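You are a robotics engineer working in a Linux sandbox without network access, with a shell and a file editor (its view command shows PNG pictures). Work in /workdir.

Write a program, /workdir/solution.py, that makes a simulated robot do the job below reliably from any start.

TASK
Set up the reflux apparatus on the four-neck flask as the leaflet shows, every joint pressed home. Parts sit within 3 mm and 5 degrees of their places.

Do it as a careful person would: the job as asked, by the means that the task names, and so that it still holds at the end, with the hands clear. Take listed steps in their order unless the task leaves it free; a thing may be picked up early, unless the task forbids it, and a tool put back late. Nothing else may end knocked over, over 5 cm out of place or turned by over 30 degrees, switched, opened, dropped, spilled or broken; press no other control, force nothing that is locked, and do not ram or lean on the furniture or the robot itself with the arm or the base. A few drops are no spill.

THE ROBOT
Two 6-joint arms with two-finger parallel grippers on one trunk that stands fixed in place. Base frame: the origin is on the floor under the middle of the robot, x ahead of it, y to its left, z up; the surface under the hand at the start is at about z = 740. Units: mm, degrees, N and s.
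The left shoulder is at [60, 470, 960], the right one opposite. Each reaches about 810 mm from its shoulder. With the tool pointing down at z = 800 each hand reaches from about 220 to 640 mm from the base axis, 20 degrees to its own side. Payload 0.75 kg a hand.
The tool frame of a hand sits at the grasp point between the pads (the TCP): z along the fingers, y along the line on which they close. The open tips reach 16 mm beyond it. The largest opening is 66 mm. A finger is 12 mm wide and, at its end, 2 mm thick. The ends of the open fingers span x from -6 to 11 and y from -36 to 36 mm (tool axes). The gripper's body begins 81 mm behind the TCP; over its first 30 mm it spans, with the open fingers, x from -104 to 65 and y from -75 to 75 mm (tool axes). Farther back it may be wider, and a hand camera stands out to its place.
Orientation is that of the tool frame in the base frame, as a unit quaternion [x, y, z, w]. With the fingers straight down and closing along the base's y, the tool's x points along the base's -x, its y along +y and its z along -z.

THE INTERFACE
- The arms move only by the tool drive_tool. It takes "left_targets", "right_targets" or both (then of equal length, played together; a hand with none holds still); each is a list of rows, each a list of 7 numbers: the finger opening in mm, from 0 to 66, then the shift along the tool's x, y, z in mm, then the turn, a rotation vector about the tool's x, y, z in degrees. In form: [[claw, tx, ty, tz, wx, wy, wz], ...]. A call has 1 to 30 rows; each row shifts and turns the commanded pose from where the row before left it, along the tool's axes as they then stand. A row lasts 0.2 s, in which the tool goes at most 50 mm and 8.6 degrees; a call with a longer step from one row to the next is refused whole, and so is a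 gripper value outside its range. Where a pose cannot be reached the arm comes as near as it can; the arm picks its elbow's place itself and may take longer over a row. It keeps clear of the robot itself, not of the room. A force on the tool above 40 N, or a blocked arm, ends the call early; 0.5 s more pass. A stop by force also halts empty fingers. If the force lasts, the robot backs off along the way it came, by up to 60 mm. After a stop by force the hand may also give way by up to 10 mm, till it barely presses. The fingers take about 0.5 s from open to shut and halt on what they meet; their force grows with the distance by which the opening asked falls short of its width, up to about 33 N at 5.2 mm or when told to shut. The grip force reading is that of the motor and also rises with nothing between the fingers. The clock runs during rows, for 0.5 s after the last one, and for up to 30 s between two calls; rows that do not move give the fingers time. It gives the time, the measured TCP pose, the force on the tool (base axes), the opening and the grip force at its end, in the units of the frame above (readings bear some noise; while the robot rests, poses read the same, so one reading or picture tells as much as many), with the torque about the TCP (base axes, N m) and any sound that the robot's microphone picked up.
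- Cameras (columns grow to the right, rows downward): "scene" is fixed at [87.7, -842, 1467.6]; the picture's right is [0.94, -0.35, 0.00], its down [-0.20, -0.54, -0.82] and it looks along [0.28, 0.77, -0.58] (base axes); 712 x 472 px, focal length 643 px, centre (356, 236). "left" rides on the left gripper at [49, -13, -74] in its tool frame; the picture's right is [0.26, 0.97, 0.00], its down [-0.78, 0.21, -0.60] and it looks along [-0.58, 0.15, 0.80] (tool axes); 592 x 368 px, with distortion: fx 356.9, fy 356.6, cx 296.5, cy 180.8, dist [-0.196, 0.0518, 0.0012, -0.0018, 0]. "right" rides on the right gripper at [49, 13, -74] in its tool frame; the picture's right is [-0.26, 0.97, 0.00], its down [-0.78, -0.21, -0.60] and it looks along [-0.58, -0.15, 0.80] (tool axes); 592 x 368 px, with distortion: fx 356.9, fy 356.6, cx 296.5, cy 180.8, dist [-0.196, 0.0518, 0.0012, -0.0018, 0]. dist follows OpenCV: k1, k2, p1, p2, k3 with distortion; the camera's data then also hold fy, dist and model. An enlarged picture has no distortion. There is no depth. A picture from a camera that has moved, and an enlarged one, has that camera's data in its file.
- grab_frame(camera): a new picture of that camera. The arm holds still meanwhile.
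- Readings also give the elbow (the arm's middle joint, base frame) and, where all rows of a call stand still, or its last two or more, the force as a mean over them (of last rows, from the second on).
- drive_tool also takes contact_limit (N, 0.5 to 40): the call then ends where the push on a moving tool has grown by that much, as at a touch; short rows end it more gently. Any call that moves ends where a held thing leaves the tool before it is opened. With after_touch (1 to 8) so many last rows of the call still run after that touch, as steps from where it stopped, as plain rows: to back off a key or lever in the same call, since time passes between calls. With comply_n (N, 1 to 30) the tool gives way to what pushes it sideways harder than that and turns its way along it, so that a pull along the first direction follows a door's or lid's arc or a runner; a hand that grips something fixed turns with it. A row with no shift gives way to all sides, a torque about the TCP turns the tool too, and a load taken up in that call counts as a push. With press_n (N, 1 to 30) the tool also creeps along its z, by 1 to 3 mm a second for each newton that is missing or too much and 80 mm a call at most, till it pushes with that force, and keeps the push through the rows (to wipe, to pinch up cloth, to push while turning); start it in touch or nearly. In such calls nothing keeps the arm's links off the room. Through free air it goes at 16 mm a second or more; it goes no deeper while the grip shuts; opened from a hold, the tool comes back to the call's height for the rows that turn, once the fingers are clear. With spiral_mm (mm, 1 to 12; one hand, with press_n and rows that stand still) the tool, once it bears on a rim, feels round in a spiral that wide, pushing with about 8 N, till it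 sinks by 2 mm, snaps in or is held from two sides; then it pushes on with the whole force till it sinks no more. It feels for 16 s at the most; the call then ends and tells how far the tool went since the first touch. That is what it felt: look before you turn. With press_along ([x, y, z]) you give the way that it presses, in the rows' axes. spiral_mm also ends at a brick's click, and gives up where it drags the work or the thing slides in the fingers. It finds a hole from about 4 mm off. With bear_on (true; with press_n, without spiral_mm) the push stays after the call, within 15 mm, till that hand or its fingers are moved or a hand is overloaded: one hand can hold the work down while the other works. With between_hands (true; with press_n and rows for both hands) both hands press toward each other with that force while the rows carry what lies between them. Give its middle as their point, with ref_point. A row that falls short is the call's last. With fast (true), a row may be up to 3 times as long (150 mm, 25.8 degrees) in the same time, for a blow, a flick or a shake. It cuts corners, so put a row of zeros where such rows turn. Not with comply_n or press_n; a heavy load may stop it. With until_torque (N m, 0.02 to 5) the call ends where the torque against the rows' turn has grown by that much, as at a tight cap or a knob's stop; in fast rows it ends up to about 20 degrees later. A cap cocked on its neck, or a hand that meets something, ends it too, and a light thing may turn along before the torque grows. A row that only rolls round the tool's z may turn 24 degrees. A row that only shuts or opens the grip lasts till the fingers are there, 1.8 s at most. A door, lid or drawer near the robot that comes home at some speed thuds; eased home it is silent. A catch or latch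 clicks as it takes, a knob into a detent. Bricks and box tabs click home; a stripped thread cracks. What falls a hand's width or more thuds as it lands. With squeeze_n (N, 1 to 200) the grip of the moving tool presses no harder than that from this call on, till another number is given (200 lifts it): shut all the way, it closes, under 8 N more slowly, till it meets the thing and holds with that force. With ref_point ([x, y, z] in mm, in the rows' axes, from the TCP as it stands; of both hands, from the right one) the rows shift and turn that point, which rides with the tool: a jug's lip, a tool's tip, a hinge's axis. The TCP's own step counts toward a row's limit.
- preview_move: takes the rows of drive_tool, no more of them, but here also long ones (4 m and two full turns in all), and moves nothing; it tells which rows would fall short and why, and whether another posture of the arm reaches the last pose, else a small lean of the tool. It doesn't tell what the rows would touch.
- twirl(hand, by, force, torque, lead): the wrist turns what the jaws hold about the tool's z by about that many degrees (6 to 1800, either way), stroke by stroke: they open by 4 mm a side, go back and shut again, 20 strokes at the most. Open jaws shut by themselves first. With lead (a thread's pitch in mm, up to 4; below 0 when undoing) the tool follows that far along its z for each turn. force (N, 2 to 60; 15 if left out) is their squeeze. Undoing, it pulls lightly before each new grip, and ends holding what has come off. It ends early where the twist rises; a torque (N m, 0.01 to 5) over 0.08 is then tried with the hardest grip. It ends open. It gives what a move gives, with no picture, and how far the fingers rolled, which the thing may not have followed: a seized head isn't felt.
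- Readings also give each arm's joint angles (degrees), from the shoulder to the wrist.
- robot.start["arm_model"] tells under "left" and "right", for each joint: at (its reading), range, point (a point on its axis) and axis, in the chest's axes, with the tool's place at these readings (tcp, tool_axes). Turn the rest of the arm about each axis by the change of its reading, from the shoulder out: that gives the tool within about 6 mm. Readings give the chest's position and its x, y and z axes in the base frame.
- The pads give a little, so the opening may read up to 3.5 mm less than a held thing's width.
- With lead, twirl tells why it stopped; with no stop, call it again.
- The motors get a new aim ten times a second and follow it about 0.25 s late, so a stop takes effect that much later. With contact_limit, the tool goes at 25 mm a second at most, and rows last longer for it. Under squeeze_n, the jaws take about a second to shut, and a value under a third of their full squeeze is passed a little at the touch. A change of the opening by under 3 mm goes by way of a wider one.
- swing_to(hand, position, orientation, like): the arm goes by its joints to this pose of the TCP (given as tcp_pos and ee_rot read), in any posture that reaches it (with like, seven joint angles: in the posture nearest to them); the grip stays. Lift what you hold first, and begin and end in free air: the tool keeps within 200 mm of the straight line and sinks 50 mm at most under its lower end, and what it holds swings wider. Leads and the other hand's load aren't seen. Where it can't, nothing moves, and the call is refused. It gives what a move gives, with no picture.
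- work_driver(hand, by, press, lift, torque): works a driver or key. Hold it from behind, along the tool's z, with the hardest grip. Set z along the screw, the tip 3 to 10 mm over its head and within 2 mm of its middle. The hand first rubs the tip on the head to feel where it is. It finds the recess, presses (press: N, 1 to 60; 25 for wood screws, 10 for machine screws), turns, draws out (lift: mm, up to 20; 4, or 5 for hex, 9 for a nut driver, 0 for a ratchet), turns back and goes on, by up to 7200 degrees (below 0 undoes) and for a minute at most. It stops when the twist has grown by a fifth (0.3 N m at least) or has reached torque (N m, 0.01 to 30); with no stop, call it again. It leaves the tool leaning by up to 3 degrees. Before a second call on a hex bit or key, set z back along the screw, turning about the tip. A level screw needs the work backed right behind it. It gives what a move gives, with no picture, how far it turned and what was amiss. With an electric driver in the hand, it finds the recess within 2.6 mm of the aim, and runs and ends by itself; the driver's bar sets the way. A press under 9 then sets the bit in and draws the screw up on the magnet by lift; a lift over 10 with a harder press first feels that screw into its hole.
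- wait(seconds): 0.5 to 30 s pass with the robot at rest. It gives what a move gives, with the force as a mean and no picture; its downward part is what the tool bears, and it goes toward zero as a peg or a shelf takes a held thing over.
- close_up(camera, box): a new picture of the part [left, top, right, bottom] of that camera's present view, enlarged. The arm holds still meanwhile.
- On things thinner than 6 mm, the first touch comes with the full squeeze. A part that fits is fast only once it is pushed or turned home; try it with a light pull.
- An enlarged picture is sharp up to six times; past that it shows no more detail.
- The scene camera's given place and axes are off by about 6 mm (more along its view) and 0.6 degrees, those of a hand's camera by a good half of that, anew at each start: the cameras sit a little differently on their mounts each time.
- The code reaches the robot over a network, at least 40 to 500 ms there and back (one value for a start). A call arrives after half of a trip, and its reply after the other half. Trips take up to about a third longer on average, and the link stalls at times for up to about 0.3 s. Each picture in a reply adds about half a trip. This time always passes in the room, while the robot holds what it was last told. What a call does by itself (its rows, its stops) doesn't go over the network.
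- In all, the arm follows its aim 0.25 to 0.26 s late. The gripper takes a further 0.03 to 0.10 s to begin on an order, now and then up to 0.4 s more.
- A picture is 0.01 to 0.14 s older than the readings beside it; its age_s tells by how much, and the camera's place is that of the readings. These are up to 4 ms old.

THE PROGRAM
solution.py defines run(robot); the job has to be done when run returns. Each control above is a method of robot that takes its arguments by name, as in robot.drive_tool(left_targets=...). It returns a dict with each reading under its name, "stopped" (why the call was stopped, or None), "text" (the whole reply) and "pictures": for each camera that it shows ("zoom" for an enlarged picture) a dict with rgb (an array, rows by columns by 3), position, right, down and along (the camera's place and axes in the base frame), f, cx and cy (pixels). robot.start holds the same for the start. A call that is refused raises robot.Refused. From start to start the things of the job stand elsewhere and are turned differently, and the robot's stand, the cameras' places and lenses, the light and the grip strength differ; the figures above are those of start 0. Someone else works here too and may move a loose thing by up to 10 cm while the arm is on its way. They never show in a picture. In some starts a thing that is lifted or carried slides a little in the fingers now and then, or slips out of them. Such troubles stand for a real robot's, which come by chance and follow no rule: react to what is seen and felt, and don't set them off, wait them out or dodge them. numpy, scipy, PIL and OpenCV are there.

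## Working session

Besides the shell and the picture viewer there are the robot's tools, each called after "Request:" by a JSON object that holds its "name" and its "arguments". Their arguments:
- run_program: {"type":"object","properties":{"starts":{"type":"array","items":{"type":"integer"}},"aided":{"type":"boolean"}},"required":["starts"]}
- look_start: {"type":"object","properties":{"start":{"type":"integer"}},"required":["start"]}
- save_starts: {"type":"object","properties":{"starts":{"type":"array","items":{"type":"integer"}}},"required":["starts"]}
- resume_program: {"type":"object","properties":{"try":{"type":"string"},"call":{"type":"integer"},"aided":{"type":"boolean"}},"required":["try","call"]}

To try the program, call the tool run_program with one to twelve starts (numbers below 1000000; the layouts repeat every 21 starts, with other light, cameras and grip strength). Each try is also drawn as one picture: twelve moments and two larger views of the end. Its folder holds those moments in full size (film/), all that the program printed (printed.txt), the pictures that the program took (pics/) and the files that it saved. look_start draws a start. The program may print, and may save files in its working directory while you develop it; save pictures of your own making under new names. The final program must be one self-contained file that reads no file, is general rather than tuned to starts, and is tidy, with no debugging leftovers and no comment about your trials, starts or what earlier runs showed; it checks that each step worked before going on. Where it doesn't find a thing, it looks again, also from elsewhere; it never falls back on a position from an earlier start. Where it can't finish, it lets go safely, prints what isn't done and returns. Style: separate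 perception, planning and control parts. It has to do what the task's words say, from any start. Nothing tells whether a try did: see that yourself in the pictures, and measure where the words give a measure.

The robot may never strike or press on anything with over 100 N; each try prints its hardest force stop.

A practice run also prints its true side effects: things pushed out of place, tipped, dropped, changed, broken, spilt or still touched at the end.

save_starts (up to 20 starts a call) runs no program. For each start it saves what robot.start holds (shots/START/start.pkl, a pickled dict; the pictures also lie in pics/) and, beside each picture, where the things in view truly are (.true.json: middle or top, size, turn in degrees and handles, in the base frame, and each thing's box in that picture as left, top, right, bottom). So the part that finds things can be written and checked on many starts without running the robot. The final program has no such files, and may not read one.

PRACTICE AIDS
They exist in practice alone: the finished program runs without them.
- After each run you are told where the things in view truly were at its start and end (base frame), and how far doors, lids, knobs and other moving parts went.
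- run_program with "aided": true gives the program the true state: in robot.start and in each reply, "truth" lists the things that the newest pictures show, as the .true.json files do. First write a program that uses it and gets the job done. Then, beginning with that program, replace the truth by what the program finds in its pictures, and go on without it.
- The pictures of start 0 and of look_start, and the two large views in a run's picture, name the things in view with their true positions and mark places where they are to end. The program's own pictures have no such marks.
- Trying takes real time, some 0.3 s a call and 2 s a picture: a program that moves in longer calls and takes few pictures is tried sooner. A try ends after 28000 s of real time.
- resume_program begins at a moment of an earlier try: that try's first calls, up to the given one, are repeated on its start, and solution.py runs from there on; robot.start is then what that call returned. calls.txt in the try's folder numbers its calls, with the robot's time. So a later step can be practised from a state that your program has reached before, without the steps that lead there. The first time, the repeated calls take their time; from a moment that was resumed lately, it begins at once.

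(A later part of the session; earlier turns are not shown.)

```bash
cd /workdir; cat src/40_space.py src/45_grasps.py src/60_arm.py
```

```text
# --------------------------------------------------------------------------
# Planning: paths, grasps, viewpoints and places
# --------------------------------------------------------------------------
class Space:
    """How far one arm, with its opening and its load, stays from everything else."""

    FAR = 40.0
    LEAST_ROOM = 6.0
    SINGULAR = 12.0
    NEAREST_LOAD = 235.0

    def __init__(self, kinematics, hand, obstacles, opening, load=None):
        self.kinematics, self.obstacles = kinematics, obstacles
        balls = hand_balls(hand, opening)
        self.bulky = balls[balls[:, 2] < -70][:-3]
        self.load = np.zeros((0, 4)) if load is None else load
        self.centres = np.r_[balls[:, :3], self.load[:, :3]]
        self.radii = np.r_[balls[:, 3] + balls[:, 4], self.load[:, 3]]

    def _free(self, centres, radii):
        return self.obstacles.distance(centres, radii, self.FAR).min(-1)

    def hand_clearance(self, tool):
        return self._free(carry(tool, self.centres), self.radii)

    def arm_clearance(self, q):
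        """Of the links from the room, and of the hand from its own arm; negative past a joint's end."""
        room = self.kinematics.room(q)
        tool, links, radius = link_balls(self.kinematics, np.nan_to_num(q))
        own = np.r_[self.bulky[:, :4], self.load]
        apart = norm(carry(tool, own[:, :3])[..., None, :] - links[..., None, 1:, :]) - own[:, 3:] - radius
        behind = carry(tool, self.centres[[0, -1]])[..., 0].min(-1) - 40
        free = np.minimum.reduce([self._free(links, radius + 12), 5 * apart.min((-1, -2)), behind])
        return np.where(room > self.LEAST_ROOM, free, -50.0)

    def clearance(self, q):
        return np.minimum(self.arm_clearance(q), self.hand_clearance(self.kinematics.forward(np.nan_to_num(q))))

    def steady(self, q):
        """Whether postures keep away from a stretched wrist, where small moves need large turns."""
        return np.abs(np.nan_to_num(q[..., 4])) > self.SINGULAR + 4


class Router:
    """Grows two trees of postures toward each other, then cuts the path short."""

    REACH = np.array([7.0, 7.0, 6.0, 3.0, 3.5, 1.5])    # mm of travel for each degree
    WIDE = 28.0

    def __init__(self, space, start, goal):
        self.space, self.ends = space, np.array([start, goal])
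        self.slack = np.maximum(space.clearance(self.ends), -15) - 1
        self.places = self._landmarks(self.ends)

    def _landmarks(self, q):
        return carry(self.space.kinematics.forward(q), [(0, 0, 0), (-90, 0, -110), (0, 70, -80)])

    def _length(self, step):
        return norm(step * self.REACH)

    def _clear_share(self, a, b):
        """The share of the way from a to b that keeps its distance, which grows away from the ends."""
        count = int(self._length(b - a) / 14) + 1
        q = a + (b - a) * np.arange(1, count + 1)[:, None] / count
        away = norm(self._landmarks(q)[:, None] - self.places).max(-1)
        fine = self.space.clearance(q) >= np.minimum((self.slack + 0.2 * away).min(1), self.WIDE)
        if abs(b[3] - a[3]) > 0.4 * abs(b[4] - a[4]):
            fine &= np.abs(q[:, 4]) > min(self.space.SINGULAR, np.abs(self.ends[:, 4]).min() - 1)
        if len(self.space.load):
            loads = carry(self.space.kinematics.forward(np.r_[self.ends, q]), self.space.load[:, :3].mean(0))
            fine &= loads[2:, 0] > min(self.space.NEAREST_LOAD + 40, loads[:2, 0].min() - 10)
        return 1.0 if fine.all() else max(0, fine.argmin() - 1) / count

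    def _sample(self, rng):
        share = rng.random()
        spread = rng.choice([0.25, 0.6, 1.2]) * np.array([25, 25, 25, 40, 40, 50])
        return self.ends[0] + share * (self.ends[1] - self.ends[0]) + spread * rng.normal(size=6) - [0, 8, 4, 0, 0, 0]

    def _grow(self, tree, target):
        nearest = min(tree, key=lambda path: self._length(path[-1] - target))
        share = self._clear_share(nearest[-1], target)
        if share > 0:
            tree.append(nearest + [nearest[-1] + share * (target - nearest[-1])])
        return share

    def search(self, rng, tries):
        if self._clear_share(*self.ends) == 1:
            return list(self.ends)
        trees = [[[self.ends[0]]], [[self.ends[1]]]]
        for turn in range(tries):
            first, second = trees[turn % 2], trees[1 - turn % 2]
            if self._grow(first, self._sample(rng)) > 0 and self._grow(second, first[-1][-1]) == 1:
                return self._shorten(trees[0][-1] + trees[1][-1][-2::-1], rng)
        return None

    def _shorten(self, path, rng):
        for _ in range(30):
            if len(path) < 3:
                break
            i, j = sorted(rng.choice(len(path) - 1, 2, replace=False))
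            a, b = (path[k] + share * (path[k + 1] - path[k]) for k, share in zip((i, j), rng.random(2)))
            if self._clear_share(a, b) == 1:
                path = path[:i + 1] + [a, b] + path[j + 1:]
        k = 1
        while k < len(path) - 1:
            if self._clear_share(path[k - 1], path[k + 1]) == 1:
                del path[k]
            else:
                k += 1
        return path
NO_WAY = -1000.0
BACK = 45.0         # mm that a hand comes straight in, and goes straight out
HOVER = 18.0        # mm between a part's tip and its socket before it goes in


@dataclass
class Grasps:
    """Ways to hold a part. Those of one kind differ only by a turn about the part's axis."""
    holds: np.ndarray       # the tool's pose in the part's frame
    widths: np.ndarray
    merits: np.ndarray
    kinds: np.ndarray

    def __getitem__(self, index):
        return Grasps(self.holds[index], self.widths[index], self.merits[index], self.kinds[index])

    @classmethod
    def repeated(cls, hold, width, count):
        return cls(np.tile(hold, (count, 1, 1)), np.full(count, width), np.zeros(count), np.zeros(count, int))


@cache
def grasps_of(name, fine=False):
    """All grasps across a part's axis: by height, by slant to the axis, by depth in the fingers and by turn."""
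    shape, rows = PARTS[name], []
    slants = np.arange(10, 171, 10) if fine else np.array([20, 40, 55, 70, 90, 115, 140])
    for low, high, radius in shape.grips:
        heights = np.arange(high, low + 3, -2.5) if high - low < 20 else np.arange(high - 6, low + 3, -12)
        height, slant, depth = combinations(heights, np.r_[0, slants, -slants, 180], (7, 11.5))
        cosine, sine = np.cos(np.radians(slant)), np.abs(np.sin(np.radians(slant)))
        down, up = (np.minimum((16 + way * np.sign(cosine) * depth) / (np.abs(cosine) + 1e-6), 6 / (sine + 1e-6))
                    for way in (-1, 1))
        contact = np.minimum(height + up, high) - np.maximum(height - down, low)
        merit = np.minimum(contact, 14) / 9 - np.abs(height - shape.middle) / 150 - 0.7 * (depth > 10)
        merit += 0.3 * ((slant > -100) & (slant < 30))
        rows.append(np.c_[height, slant, depth, np.full(len(height), 2 * radius), merit][contact > 6.5])
    rows = np.concatenate(rows)
    kinds, turns = combinations(np.arange(len(rows)), np.arange(0, 360, 7.5 if fine else 15))
    height, slant, depth, widths, merits = rows[kinds].T
    holds = lifted(upright(0, 0, height, turns) @ pose(about(1, 180 - slant)), -depth)
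    grasps = Grasps(holds, widths, merits, kinds)
    return grasps[hand_gaps('right', holds[:, None], widths + 4, shape.solids, 2).min((1, 2)) > -0.3]


@dataclass
class Reach:
    """How an arm takes a part from a place, or brings it there."""
    hand: str
    frame: np.ndarray       # of the part in that place
    hold: np.ndarray
    width: float
    opening: float
    posture: np.ndarray
    lift: np.ndarray        # the straight move that frees the part from the place
    merit: float
    host: str = 'stand'     # the thing that the place belongs to
    direct: bool = False    # whether the same hold brings the part home


@dataclass
class Options:
    """Grasps of a part in places, rated for one hand."""
    hand: str
    frames: np.ndarray
    grasps: Grasps
    lift: np.ndarray
    merits: np.ndarray
    postures: np.ndarray
    openings: np.ndarray

    @property
    def possible(self):
        return self.merits > NO_WAY / 2

    def reach(self, i, more=0.0):
        return Reach(self.hand, self.frames[i], self.grasps.holds[i], self.grasps.widths[i], self.openings[i],
                     self.postures[i], self.lift, self.merits[i] + more)

    def best(self, more=0.0):
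        total = self.merits + more
        if total.max(initial=NO_WAY) < NO_WAY / 2:
            return None
        return self.reach(total.argmax(), (total - self.merits)[total.argmax()])


class Assessor:
    """Rates grasps for one hand: coming in open, and going out shut along a lift."""

    SPARES = (26, 13)       # mm by which the fingers open wider than what they hold

    def __init__(self, kinematics, hand, q, obstacles, slack=0.0):
        self.kinematics, self.hand, self.q, self.obstacles, self.slack = kinematics, hand, q, obstacles, slack
        self.tips = hand_balls(hand, 0)[:, 2] > -10

    def _roughly_free(self, tools):
        bulk = np.array([(0, 62, -83, 24), (0, -62, -83, 24), (-98, 0, -111, 36), (-5, 0, -172, 42), (48, 0, -82, 15)])
        return self.obstacles.distance(carry(tools, bulk[:, :3]), bulk[:, 3], 1).min(1) + self.slack > 0

    def _comfort(self, ways, openings):
        gaps = hand_gaps(self.hand, ways, openings, self.obstacles, 13).min(1)
        near, far = gaps[:, self.tips].min(1) + self.slack / 3, gaps[:, ~self.tips].min(1) + self.slack
        return np.where(np.minimum(near, far) > 0.3, 2 * np.sqrt(np.clip(near / 4.5, 0, 1)) + np.clip(far / 12, 0, 1), NO_WAY)

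    def _arm_merits(self, ways):
        """For the better of both wrist postures along ways of the tool: its merit, and its start."""
        kinematics = self.kinematics
        paths = kinematics.nearest(ways[:, None], kinematics.postures(ways[:, 0])[:, :, None])
        bent = np.nan_to_num(paths[..., 4] * np.sign(paths[..., :1, 4])) - Space.SINGULAR - 4
        ease = np.minimum(kinematics.room(paths) - Space.LEAST_ROOM, bent).min(-1)
        links, space = np.full(ease.shape, -1.0), Space(kinematics, self.hand, self.obstacles, Arm.WIDEST)
        links[ease > 0] = space.arm_clearance(paths[ease > 0][:, [0, 3, 6]]).min(-1)
        travel = norm(np.nan_to_num(paths[:, :, 0]) - self.q) / 400
        merits = np.where(links > 0, np.minimum(links / 20, 1) + np.minimum(ease / 15, 1) - travel, NO_WAY)
        return merits.max(1), paths[np.arange(len(ways)), merits.argmax(1), 0]

    def options(self, name, frames, grasps, lift):
        frames, count = np.broadcast_to(frames, grasps.holds.shape), len(grasps.holds)
        options = Options(self.hand, frames, grasps, lift, np.full(count, NO_WAY), np.zeros((count, 6)), np.zeros(count))
        tools = frames @ grasps.holds
        chosen = np.nonzero(self.kinematics.room(self.kinematics.postures(tools)).max(1) > Space.LEAST_ROOM)[0]
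        chosen = chosen[self._roughly_free(tools[chosen])]
        ways = np.stack([tools[chosen], *(lifted(tools[chosen], -share * BACK) for share in (0.3, 0.65, 1)),
                         *(shifted(tools[chosen], share * lift) for share in (0.3, 0.65, 1))], 1)
        merits, options.postures[chosen] = self._arm_merits(ways)
        good = merits > NO_WAY / 2
        merits[good] += self._comfort(ways[good][:, [0, 4, 5, 6]], grasps.widths[chosen[good]])
        for spare in self.SPARES:
            good = (merits > NO_WAY / 2) & (options.merits[chosen] < merits + 3 + spare / 40)
            some, opening = chosen[good], grasps.widths[chosen[good]] + spare
            merit = merits[good] + self._comfort(ways[good, :4], opening) + spare / 40
            own = hand_gaps(self.hand, inverse(frames[some])[:, None] @ ways[good, :3], opening, PARTS[name].solids, 2)
            better = (merit > np.maximum(options.merits[some], NO_WAY / 2)) & (own.min((1, 2)) + self.slack > 1.5)
            options.merits[some[better]], options.openings[some[better]] = merit[better], opening[better]
        return options


def shared_gaps(hand, hold, width, grasps):
    """The gaps that the other hand, taking these grasps, keeps from this one as it holds and leaves."""
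    least = Assessor.SPARES[1]
    balls = [(lifted(hold, -back), hand_balls(hand, width + spare)) for back, spare in ((0, 0), (0, least), (BACK / 3, least))]
    giver = sum((Solids.balls(b[:, :3], b[:, 3] + b[:, 4]).at(frame) for frame, b in balls), Solids())
    gaps = hand_gaps(other(hand), grasps.holds[:, None], grasps.widths, giver, 10).min((1, 2))
    ways = np.stack([lifted(grasps.holds[gaps > 2], -back) for back in (0, BACK / 3, BACK)], 1)
    coming = hand_gaps(other(hand), ways, grasps.widths[gaps > 2] + least, giver, 10).min((1, 2))
    gaps[gaps > 2] = np.minimum(gaps[gaps > 2], coming)
    return gaps
# --------------------------------------------------------------------------
# Control
# --------------------------------------------------------------------------
class Setback(Exception):
    """A step did not come out as it was meant to."""


class Body:
    """The robot with both its arms, and the sounds that it has heard."""

    def __init__(self, robot):
        self.robot, self.sounds = robot, []
        self.arms = {hand: Arm(self, hand) for hand in HANDS}

    def call(self, control, **arguments):
        try:
            reply = getattr(self.robot, control)(**arguments)
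        except self.robot.Refused as refusal:
            raise Setback(f'{control} was refused: {refusal}') from refusal
        for hand, arm in self.arms.items():
            if hand + '_tcp_pos' in reply:
                arm.read(reply)
        for heard in re.findall('^heard:(.*)', reply.get('text', ''), re.MULTILINE):
            self.sounds += re.findall('[a-z]+', heard)
        return reply


class Arm:
    """Drives one arm by its joints, making up for their sag and their friction."""

    SAG = np.array([0, 0.16, 0.15, 0.5, 0.35, 0.5])             # degrees for each N m of weight
    FRICTION = np.array([0.33, 0.25, 0.47, 0.12, 0.04, 0.12])   # degrees
    LOADED_FRICTION = np.array([0, 0.055, 0, 0, 0, 0])          # degrees for each N m
    WIDEST = 66.0

    def __init__(self, body, hand):
        self.body, self.hand = body, hand
        self.kinematics = Kinematics(body.robot.start, hand)
        self.side = np.zeros(6)         # the way that each joint moved last
        self.claw = self.WIDEST
        self.read(body.robot.start)
        self.aim = self.q + self._lead(self.q)

    def read(self, reply):
        self.q, self.width = self.kinematics.read(reply, self.hand), reply[self.hand + '_grip_width']

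    def _lead(self, q):
        """How far the command has to lie ahead of joints that move the way they last did."""
        loads = self.kinematics.loads(q)
        return -self.SAG * loads + (self.FRICTION + self.LOADED_FRICTION * np.abs(loads)) * self.side

    def _rows(self, aims):
        """Rows from the present command through the aims, rounded as the robot rounds them."""
        rows, last, commanded = [], self.aim, self.kinematics.forward(self.aim)
        for aim in aims:
            step = gap(self.kinematics.forward(last), self.kinematics.forward(aim))
            count = int(max(norm(step[:3]) / 47, norm(step[3:]) / 8.2)) + 1
            for share in np.arange(1, count + 1) / count:
                move = inverse(commanded) @ self.kinematics.forward(last + share * (aim - last))
                shift, turn = move[:3, 3].round(1), turn_of(move[:3, :3]).round(2)
                commanded = commanded @ pose(rotation(turn), shift)
                rows.append([float(value) for value in (self.claw, *shift, *turn)])
            last = aim
        return rows

    def _send(self, aims):
        rows = self._rows(aims)
        for first in range(0, len(rows), 30):
            reply = self.body.call('drive_tool', **{self.hand + '_targets': rows[first:first + 30]})
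            if reply['stopped']:
                self.aim, self.side = self.q.copy(), np.zeros(6)
                raise Setback(f"the {self.hand} arm was stopped: {reply['stopped']}")
        self.aim = aims[-1]

    def follow(self, path, free=True):
        """Goes by way of these postures. In free air, what is missed corrects the reckoned command."""
        if not (self.kinematics.room(np.array(path)) > 0.5).all():
            raise Setback(f'the {self.hand} arm cannot reach there')
        aims, travel = [], np.abs(path[-1] - self.q).max()
        for q, step in zip(path, np.diff(np.r_[[self.q], path], axis=0)):
            self.side = np.where(np.abs(step) > 0.004, np.sign(step), 0)
            aims.append(q + self._lead(q))
        self._send(aims)
        miss = self.q - path[-1]
        if free:
            self.aim = self.aim + miss * min(1.0, 0.5 + travel / 10)
        if np.abs(miss).max() > 6:
            raise Setback(f'the {self.hand} arm did not get where it was sent')

    def travel(self, corners, speed=1.0):
        """Goes along straight lines between postures, easing into and out of each call."""
        fine = [self.q]
        for a, b in zip([self.q, *corners], corners):
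            count = int(np.abs(b - a).max()) + 1
            fine += list(a + (b - a) * np.arange(1, count + 1)[:, None] / count)
        fine = np.array(fine)
        steps = gap(self.kinematics.forward(fine[:-1]), self.kinematics.forward(fine[1:]))
        times = np.maximum.reduce([norm(steps[:, :3]) / 36, norm(steps[:, 3:]) / 7, np.abs(np.diff(fine, axis=0)).max(1) / 8])
        clock = np.r_[0, np.cumsum(times / speed + 1e-6)]
        halts = clock[np.abs(fine[:, 4]) > Space.SINGULAR + 6]
        legs = np.linspace(0, clock[-1], int(clock[-1] / 20) + 2)
        legs[1:-1] = [halts[np.abs(halts - moment).argmin()] if len(halts) else moment for moment in legs[1:-1]]
        for begin, end in itertools.pairwise(np.unique(legs)):
            count = int(end - begin) + 4
            pace = np.minimum(np.minimum(np.arange(count) + 1, count - np.arange(count)) / 4, 1)
            moments = begin + (end - begin) * np.cumsum(pace) / pace.sum()
            self.follow(np.stack([np.interp(moments, clock, angles) for angles in fine.T], 1))

    def line(self, kinematics, tool, pace=12.0, free=True):
        """Goes straight to a pose of the tool, as the given kinematics has it, at some mm a row."""
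        here = kinematics.forward(self.q)
        step, path = gap(here, tool), [self.q]
        count = int(max(norm(step[:3]) / pace, norm(step[3:]) / 4)) + 2
        for share in np.arange(1, count + 1) / count:
            path.append(kinematics.nearest(nudged(here, step * share ** 2 * (3 - 2 * share)), path[-1]))
        self.follow(path[1:], free)

    def edge(self, kinematics, tool, point, free=True):
        """A small move that brings a point of the tool to its place, without reversing a stiff joint for a trifle."""
        def apart(start, end):
            return np.concatenate([carry(end, point) - carry(start, point), gap(start, end)[..., 3:]], -1)

        here = kinematics.forward(self.q)
        slopes, wanted = 100 * apart(here, kinematics.forward(self.q + 0.01 * np.eye(6))).T, apart(here, tool)
        used = np.ones(6, bool)
        for _ in range(4):
            step = np.zeros(6)
            step[used] = np.linalg.lstsq(slopes[:, used], wanted, rcond=0.003)[0]
            used[:3] &= (np.abs(step) > np.where(step * self.side > 0, 0.05, 0.15))[:3]
        self.follow([self.q + share * step for share in (0.6, 1)], free)

    def settle(self, kinematics, tool, point):
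        """Edges on until a point of the tool rests at its place."""
        for attempt in range(10):
            if norm(carry(kinematics.forward(self.q), point) - carry(tool, point)) < 0.9 + 0.1 * attempt:
                return
            self.edge(kinematics, tool, point)

    def relax(self):
        """Takes off the push on whatever the tool touches."""
        self.side = np.zeros(6)
        self._send([self.q + self._lead(self.q)])

    def grip(self, opening):
        self.claw = float(np.clip(opening, 0, self.WIDEST))
        self._send([self.aim] * 3)
```

```bash
cd /workdir; cat src/47_planner.py
```

```text
class Surroundings:
    """What stands in the arms' way, for the world as it is known."""

    # Out of the other arm's way, and out of the scene camera's view of the table.
    PARKED = {'left': np.array([10.0, -35, 125, 0, 70, 0]), 'right': np.array([82.0, -35, 125, 0, 70, 0])}
    FIELD = (0.8, 0.48)     # tangents of the half angles that a hand's camera sees

    def __init__(self, world, arms):
        self.world, self.arms = world, arms
        self.rng = np.random.default_rng(0)
        self.lacking = set()        # things that have not been found, and so may stand anywhere

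    @property
    def postures(self):
        return {hand: arm.q for hand, arm in self.arms.items()}

    def room(self, without=()):
        """All that stands in the way, but for the arms and what they hold."""
        held = [name for name, holder in self.world.holders.items() if holder]
        solids = self.world.solids(self.postures, [*without, *held]) + PLATFORM + TABLETOP
        x, y = self.world.frame('leaflet')[:2, 3] if 'leaflet' in self.world.anchors else (620, 0)
        for beside in (-700, 700) + (-280, 0, 280) * ('leaflet' not in self.world.anchors):
            solids += SHAPES['leaflet'].solids.at(upright(x, y + beside, TABLE, 0))
        return solids + Solids(pose(place=(x + 197, 0, 1000)), (100, 1500, 1000, 0, 0))

    def load(self, hand):
        """Balls, in the tool's frame, that cover what a hand holds."""
        loads = [np.c_[carry(self.world.local(name), SHAPES[name].balls[:, :3]), SHAPES[name].balls[:, 3]]
                 for name, holder in self.world.holders.items() if holder == hand]
        return np.concatenate([np.zeros((0, 4)), *loads])

    def arm(self, hand, loaded=True):
        """An arm, with its load or without, as it stands in the other's way."""
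        kinematics, arm, load = self.world.kinematics(hand), self.arms[hand], self.load(hand)
        solids = arm_solids(kinematics, hand, arm.q, arm.width, margin=float(loaded))
        return solids + Solids.balls(carry(kinematics.forward(arm.q), load[:, :3]), load[:, 3]) if loaded else solids

    def space(self, hand, also=Solids()):
        obstacles = self.room() + self.arm(other(hand)) + also
        return Space(self.world.kinematics(hand), hand, obstacles, self.arms[hand].width, self.load(hand))

    def _unseen(self):
        """The layer above the table in which lacking things may stand."""
        heights = [SHAPES[name].length + 20 if name in PARTS else 250 for name in self.lacking]
        return Solids(pose(place=(500, 0, TABLE)), (300, 1500, max(heights), 0, 0)) if heights else Solids()

    def route(self, hand, posture, also=Solids(), tries=400):
        """Corner postures of a clear way for an arm, or None."""
        space, start = self.space(hand, also + self._unseen()), self.arms[hand].q
        if space.clearance(np.array([start, posture])).min() < -10:
            space = self.space(hand, also)
        return Router(space, start, posture).search(self.rng, tries)

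    def stand_off(self, reach, distances):
        """The distances and postures at which a hand stops on its straight way in: far off if it can, and near."""
        kinematics, backs = self.world.kinematics(reach.hand), np.arange(BACK, max(distances) + 1, 5)
        path = [reach.posture]
        for back in backs:
            path.append(kinematics.nearest(lifted(reach.frame @ reach.hold, -back), path[-1]))
        obstacles = self.room() + self.arm(other(reach.hand))
        space = Space(kinematics, reach.hand, obstacles, reach.opening)
        clearances = space.clearance(np.array(path[1:]))
        free = np.logical_and.accumulate((clearances > min(clearances[0] - 2, 8)) & space.steady(np.array(path[1:])))
        far = [(backs[i], path[i + 1]) for i in np.nonzero(free & np.isin(backs, distances))[0][-1:]]
        return far + [(BACK, path[1])]

    def sweep(self, reach):
        """An arm as it will stand when it has put a part down, and when it has drawn back."""
        kinematics = self.world.kinematics(reach.hand)
        path = kinematics.nearest(lifted(reach.frame @ reach.hold, [0, -BACK]), reach.posture)
        return sum((arm_solids(kinematics, reach.hand, q, reach.opening) for q in path), Solids())

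    def viewpoints(self, hand, points, about_things=(), doubt=np.eye(3), also=Solids(), nearest=230.0):
        """Postures, the best first, from which a hand's camera sees the points and lessens a doubt most."""
        count, kinematics, arm, middle = 1500, self.world.kinematics(hand), self.arms[hand], points.mean(0)
        bearing, dip, roll, aside, over, away = self.rng.uniform(
            (-180, 0, -180, -0.15, -0.25, nearest), (180, 80, 180, 0.15, -0.05, nearest + 250), (count, 6)).T
        turns = about(2, bearing) @ about(1, 90 + dip) @ about(2, np.where(np.arange(count) % 3, roll / 4 - 90, roll))
        eyes = pose(turns, middle - away[:, None] * np.einsum('nij,nj->ni', turns, unit(np.c_[aside, over, np.ones(count)])))
        q = kinematics.postures(eyes @ inverse(self.world.mount(hand))).reshape(-1, 6)
        space = self.space(hand, also + self._unseen())
        q = q[(kinematics.room(q) > 10) & space.steady(q)]
        q = q[space.clearance(q) > 25]
        eyes = kinematics.forward(q) @ self.world.mount(hand)
        places, seen = eyes[:, :3, 3], carry(inverse(eyes), points).reshape(-1, 3)
        shown = (np.abs(seen[:, :2]) < seen[:, 2:] * self.FIELD).all(1)
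        shown &= in_sight(seen, np.zeros(3), finger_solids(hand, Arm.WIDEST).at(inverse(self.world.mount(hand))))
        screens = self.world.solids(self.postures, about_things) + self.arm(other(hand), loaded=False)
        shown &= in_sight(np.tile(points, (len(q), 1)), np.repeat(places, len(points), 0), screens, clear=3)
        along = unit(middle - places)
        gain = 8 * (np.eye(3) - along[:, :, None] * along[:, None]) / np.trace(doubt)
        left = np.trace(np.linalg.solve(np.eye(3) + doubt @ gain, doubt), axis1=1, axis2=2) / np.trace(doubt)
        merits = 3 * shown.reshape(-1, len(points)).mean(1) - 3 * left - norm(middle - places) / 400 - norm(q - arm.q) / 300
        return [(merits[i], hand, q[i]) for i in np.argsort(-merits)[:4]]


class Planner(Surroundings):
    """Chooses the part to move next, and the hand, the grasp and the place for it."""

    def _supposing(self, seated=(), gone=(), placed=None):
        """A planner for the world with some parts home, taken away or placed elsewhere."""
        planner = copy.copy(self)
        planner.world = copy.deepcopy(self.world)
        for name in seated:
            planner.world.put(name, planner.seat(name), np.ones(6))
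        for name in gone:
            planner.world.forget(name)
        for name, frame in (placed or {}).items():
            planner.world.put(name, frame, np.ones(6))
        return planner

    def _some(self, merits, count):
        """The indices of a varied choice among the good ones."""
        order = np.argsort(-merits - self.rng.uniform(0, 1.5, len(merits)))[:count]
        return order[merits[order] > NO_WAY / 2]

    def _assessor(self, hand, name, slack=0.0):
        beside = arm_solids(self.world.kinematics(other(hand)), other(hand), self.PARKED[other(hand)], Arm.WIDEST)
        return Assessor(self.world.kinematics(hand), hand, self.arms[hand].q, self.room([name]) + beside, slack)

    def _in_hand(self, name):
        hand = self.world.holders[name]
        return hand, inverse(self.world.local(name)), self.arms[hand].width + 1

    def _balls(self, name, frames):
        return carry(frames, SHAPES[name].balls[:, :3]), SHAPES[name].balls[:, 3]

    def seat(self, name):
        """The frame that a part has when it is home."""
        host, socket = SEATS[name]
        mouth = self.world.frame(host) @ SHAPES[host].sockets[socket]
        return lifted(mouth, -PARTS[name].depth) @ pose(about(2, FACINGS.get(name, 0)))

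    def _loose(self, but=None):
        return [name for name in PARTS if name in self.world.anchors and not self.world.holders[name] and name != but]

    def _burdened(self, name):
        """Whether another part rests on this one."""
        centres, radii = self._balls(name, self.world.frame(name))
        for second in self._loose(name):
            others, sizes = self._balls(second, self.world.frame(second))
            between = others[:, None] - centres
            gaps = norm(between) - radii - sizes[:, None]
            if gaps.min() < 2 and unit(between.reshape(-1, 3)[gaps.argmin()])[2] > 0.5:
                return True
        return False

    def way_out(self, name):
        """The straight move that frees a part from where it rests, or None."""
        frame = self.world.frame(name)
        if self._burdened(name):
            return None
        sleeves = [self.world.frame(host) @ mouth for host in self.world.anchors
                   for mouth in SHAPES[host].sockets.values() if host != name and not self.world.holders[host]]
        for x, y, z in (carry(inverse(frame), mouth[:3, 3]) for mouth in sleeves):
            if np.hypot(x, y) < 8 and 0 < z < PARTS[name].depth + 5:
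                return frame[:3, 2] * (z + HOVER)
        bearing, lean = combinations(np.arange(0, 360, 30), (0, 25, 50))
        lifts = 35 * (about(2, bearing) @ about(1, lean))[..., 2]
        frames = shifted(frame, lifts[:, None] * np.array([0.15, 0.3, 0.65, 1])[:, None])
        gaps = self.world.solids(self.postures, [name]).distance(*self._balls(name, frames), far=8).min(-1)
        return lifts[(gaps.sum(1) - lean / 8).argmax()]

    def _picks(self, name, fine):
        """Both hands' options for picking a part up, if there is any."""
        lift = self.way_out(name)
        picks = [self._assessor(hand, name).options(name, self.world.frame(name), grasps_of(name, fine), lift)
                 for hand in HANDS if lift is not None]
        return [options for options in picks if options.possible.any()]

    def _can_pick(self, name):
        return bool(self._picks(name, False) or self._picks(name, True))

    def in_the_way(self, todo):
        """The part that has to be set aside first, so that each can be picked up in its turn; or None."""
        for i, name in enumerate(todo):
            if self._supposing(seated=todo[:i])._can_pick(name):
                continue
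            if self._can_pick(name):
                return name
            centres, radii = self._balls(name, self.world.frame(name))
            near = sorted((second for second in todo if second != name), key=lambda second: SHAPES[second].solids.at(
                self.world.frame(second)).distance(centres, radii, 300).min())
            for gone in (near[:1], near[1:2], near[:2], near[:3]):
                if gone and self._supposing(gone=gone)._can_pick(name):
                    return next(filter(self._can_pick, gone), None)
        return None

    def _at_seat(self, hand, name, frames, grasps, slack=0.0):
        lift = self.seat(name)[:3, 2] * (PARTS[name].depth + HOVER)
        return self._assessor(hand, name, slack).options(name, frames, grasps, lift)

    def _seating_merits(self, hand, name, faced, grasps, wanted):
        """For each wanted grasp, how well it would bring the part home."""
        merits = np.full(len(wanted), NO_WAY)
        tried = wanted if faced else np.isin(grasps.kinds, grasps.kinds[wanted])
        merits[tried] = self._at_seat(hand, name, self.seat(name), grasps[tried]).merits + grasps.merits[tried]
        best_of_kind = np.full(len(wanted), NO_WAY)
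        np.maximum.at(best_of_kind, grasps.kinds, merits)
        return merits if faced else best_of_kind[grasps.kinds]

    def seating(self, name, faced):
        """How the hand that holds a part brings it home, or None."""
        hand, hold, width = self._in_hand(name)
        frames = self.seat(name) @ pose(about(2, np.arange(0, 1 if faced else 360, 5)))
        reach = self._at_seat(hand, name, frames, Grasps.repeated(hold, width, len(frames)), slack=2.0).best()
        return reach and replace(reach, host=SEATS[name][0], direct=True)

    def _for_passing(self, name, faced, picks):
        """For each of a hand's picks, how well the other hand could take over and bring the part home."""
        grasps = grasps_of(name)
        seats = self._seating_merits(other(picks.hand), name, faced, grasps, np.ones(len(grasps.kinds), bool))
        onward, takers = np.zeros(len(picks.merits)), self._some(seats, 150)
        for i in self._some(picks.merits + picks.grasps.merits, 25):
            gaps = shared_gaps(picks.hand, picks.grasps.holds[i], picks.grasps.widths[i], grasps[takers])
            onward[i] = np.max((seats[takers] + gaps / 3)[gaps > 2], initial=0)
        return onward + picks.grasps.merits

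    def picking(self, name, faced, homeward=True, shun=()):
        """How to pick a part up, best so that the same grasp brings it home; or None."""
        picks = []
        for fine in (False, True):
            picks, found = self._picks(name, fine) or picks, []
            for options in picks:
                for failed in shun:
                    alike = angle_between((options.frames @ options.grasps.holds)[:, :3, 2], (failed.frame @ failed.hold)[:3, 2])
                    options.merits -= 1.5 * (alike < 25) * (failed.hand == options.hand)
                found.append(options.best(self._seating_merits(options.hand, name, faced, options.grasps, options.possible)
                                          if homeward else options.grasps.merits))
            if any(found):
                return replace(max(filter(None, found), key=lambda reach: reach.merit), direct=homeward)
        found = [options.best(self._for_passing(name, faced, options)) for options in picks]
        return max(found, key=lambda reach: reach.merit, default=None)

    def handover(self, name, faced):
        """The giver's and the taker's reach for passing a part to the other hand in the air, or None."""
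        giver, hold, width = self._in_hand(name)
        taker, grasps, room = other(giver), grasps_of(name), self.room([name])
        seats = self._seating_merits(taker, name, faced, grasps, np.ones(len(grasps.kinds), bool))
        onward = np.where(seats > NO_WAY / 2, seats, grasps.merits - 4)
        some = self._some(onward, 2500)
        gaps = shared_gaps(giver, hold, width, grasps[some])
        onward = np.where(gaps > 3, onward[some] + gaps / 3, NO_WAY)
        middles = self.rng.uniform((270, -260, 860), (430, 260, 1120), (5000, 3))
        frames = lifted(pose(Rotation.random(len(middles), self.rng).as_matrix(), middles), -hold[2, 3])
        frames = frames[room.distance(*self._balls(name, frames)).min(1) > 35]
        giving, taking = (Assessor(self.world.kinematics(hand), hand, self.arms[hand].q, room, slack)
                          for hand, slack in ((giver, 2.0), (taker, 0.0)))
        gifts = giving.options(name, frames, Grasps.repeated(hold, width, len(frames)), 0 * UP)
        a, b = combinations(self._some(gifts.merits, 150), self._some(onward, 40))
        takes = taking.options(name, frames[a], grasps[some[b]], 0 * UP)
        for i in self._some(gifts.merits[a] + takes.merits + onward[b], 60):
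            gift, take = (replace(reach, opening=reach.width + Assessor.SPARES[1])
                          for reach in (gifts.reach(a[i]), takes.reach(i)))
            if self._links_clear(gift, take) and self._links_clear(take, gift):
                return gift, replace(take, direct=seats[some[b[i]]] > NO_WAY / 2)
        return None

    def _links_clear(self, moving, resting):
        """Whether the links of an arm that comes or goes straight keep clear of the other arm."""
        kinematics = self.world.kinematics(moving.hand)
        path = kinematics.nearest(lifted(moving.frame @ moving.hold, [0, -BACK]), moving.posture)
        standing = arm_solids(self.world.kinematics(resting.hand), resting.hand, resting.posture, resting.opening)
        return Space(kinematics, moving.hand, standing, moving.opening).arm_clearance(path).min() > 10

    def _rests(self, name):
        """Free places for a part, in cups and on the table: their hosts, frames and merits."""
        shape, count = PARTS[name], 4000
        x, y, yaw, roll, fall = self.rng.uniform((-150, -380, 0, 0, 0), (110, 330, 360, 360, 6), (count, 5)).T
        tilt = self.rng.choice([90, 0] if name != 'thermometer' else [90], count)
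        frames = lifted(upright(x, y, 0, yaw) @ pose(about(1, tilt) @ about(2, roll)), -shape.middle)
        centres, radii = self._balls(name, frames)
        frames[:, 2, 3] = np.where(tilt, frames[:, 2, 3] - (centres[..., 2] - radii).min(1) + fall, 0)
        frames = self.world.frame('stand') @ frames
        free = self.world.solids(self.postures, [name]).distance(*self._balls(name, frames)).min(1)
        free[centres[..., 0].min(1) < -165] = 0
        steady = np.where(tilt, 1 - fall / 4, 2 if shape.length < 100 else -1)
        hosts, merits = ['stand'] * count, np.where(free > 20, free / 50 + steady, NO_WAY)
        for host, place in CUPS.get(shape.foot, ()):
            if host in self.world.anchors:
                turned = self.world.frame(host) @ upright(*place, np.arange(0, 360, 10))
                free = self.world.solids(self.postures, [name, host]).distance(*self._balls(name, turned)).min(1)
                hosts, frames = hosts + [host] * len(turned), np.r_[frames, turned]
                merits = np.r_[merits, np.where(free > 15, free / 50 + 4, NO_WAY)]
        return hosts, frames, merits

    def resting(self, name, todo, faced, origin):
        """How the hand that holds a part sets it down, best where it can be taken straight home from; or None."""
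        hand, hold, width = self._in_hand(name)
        hosts, frames, merits = self._rests(name)
        middles = carry(frames, PARTS[name].middle * UP)[:, :2]
        merits[norm(frames[:, :2, 3] - origin[:2, 3]) < 80] -= 10
        for second in ['stand', *self._loose(name)]:
            apart = norm(middles - carry(self.world.frame(second), SHAPES[second].middle * UP)[:2])
            merits -= np.maximum((190 if second == 'stand' else 130) - apart, 0) / 20
        lift = UP * (min(PARTS[name].depth, 70) + HOVER)
        options = self._assessor(hand, name, slack=1.0).options(name, frames, Grasps.repeated(hold, width, len(frames)), lift)
        merits, first = merits + options.merits - np.abs(middles[:, 1] - self.seat(name)[1, 3]) / 200, None
        for _ in range(6):
            i = merits.argmax()
            if merits[i] < NO_WAY / 2:
                break
            reach = replace(options.reach(i), host=hosts[i])
            later = self._supposing(seated=todo[:todo.index(name)], placed={name: frames[i]}).picking(name, faced)
            if later and later.direct:
                return replace(reach, direct=True)
            first = first or reach
            merits[norm(middles - middles[i]) < 70] = NO_WAY
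        return first
```

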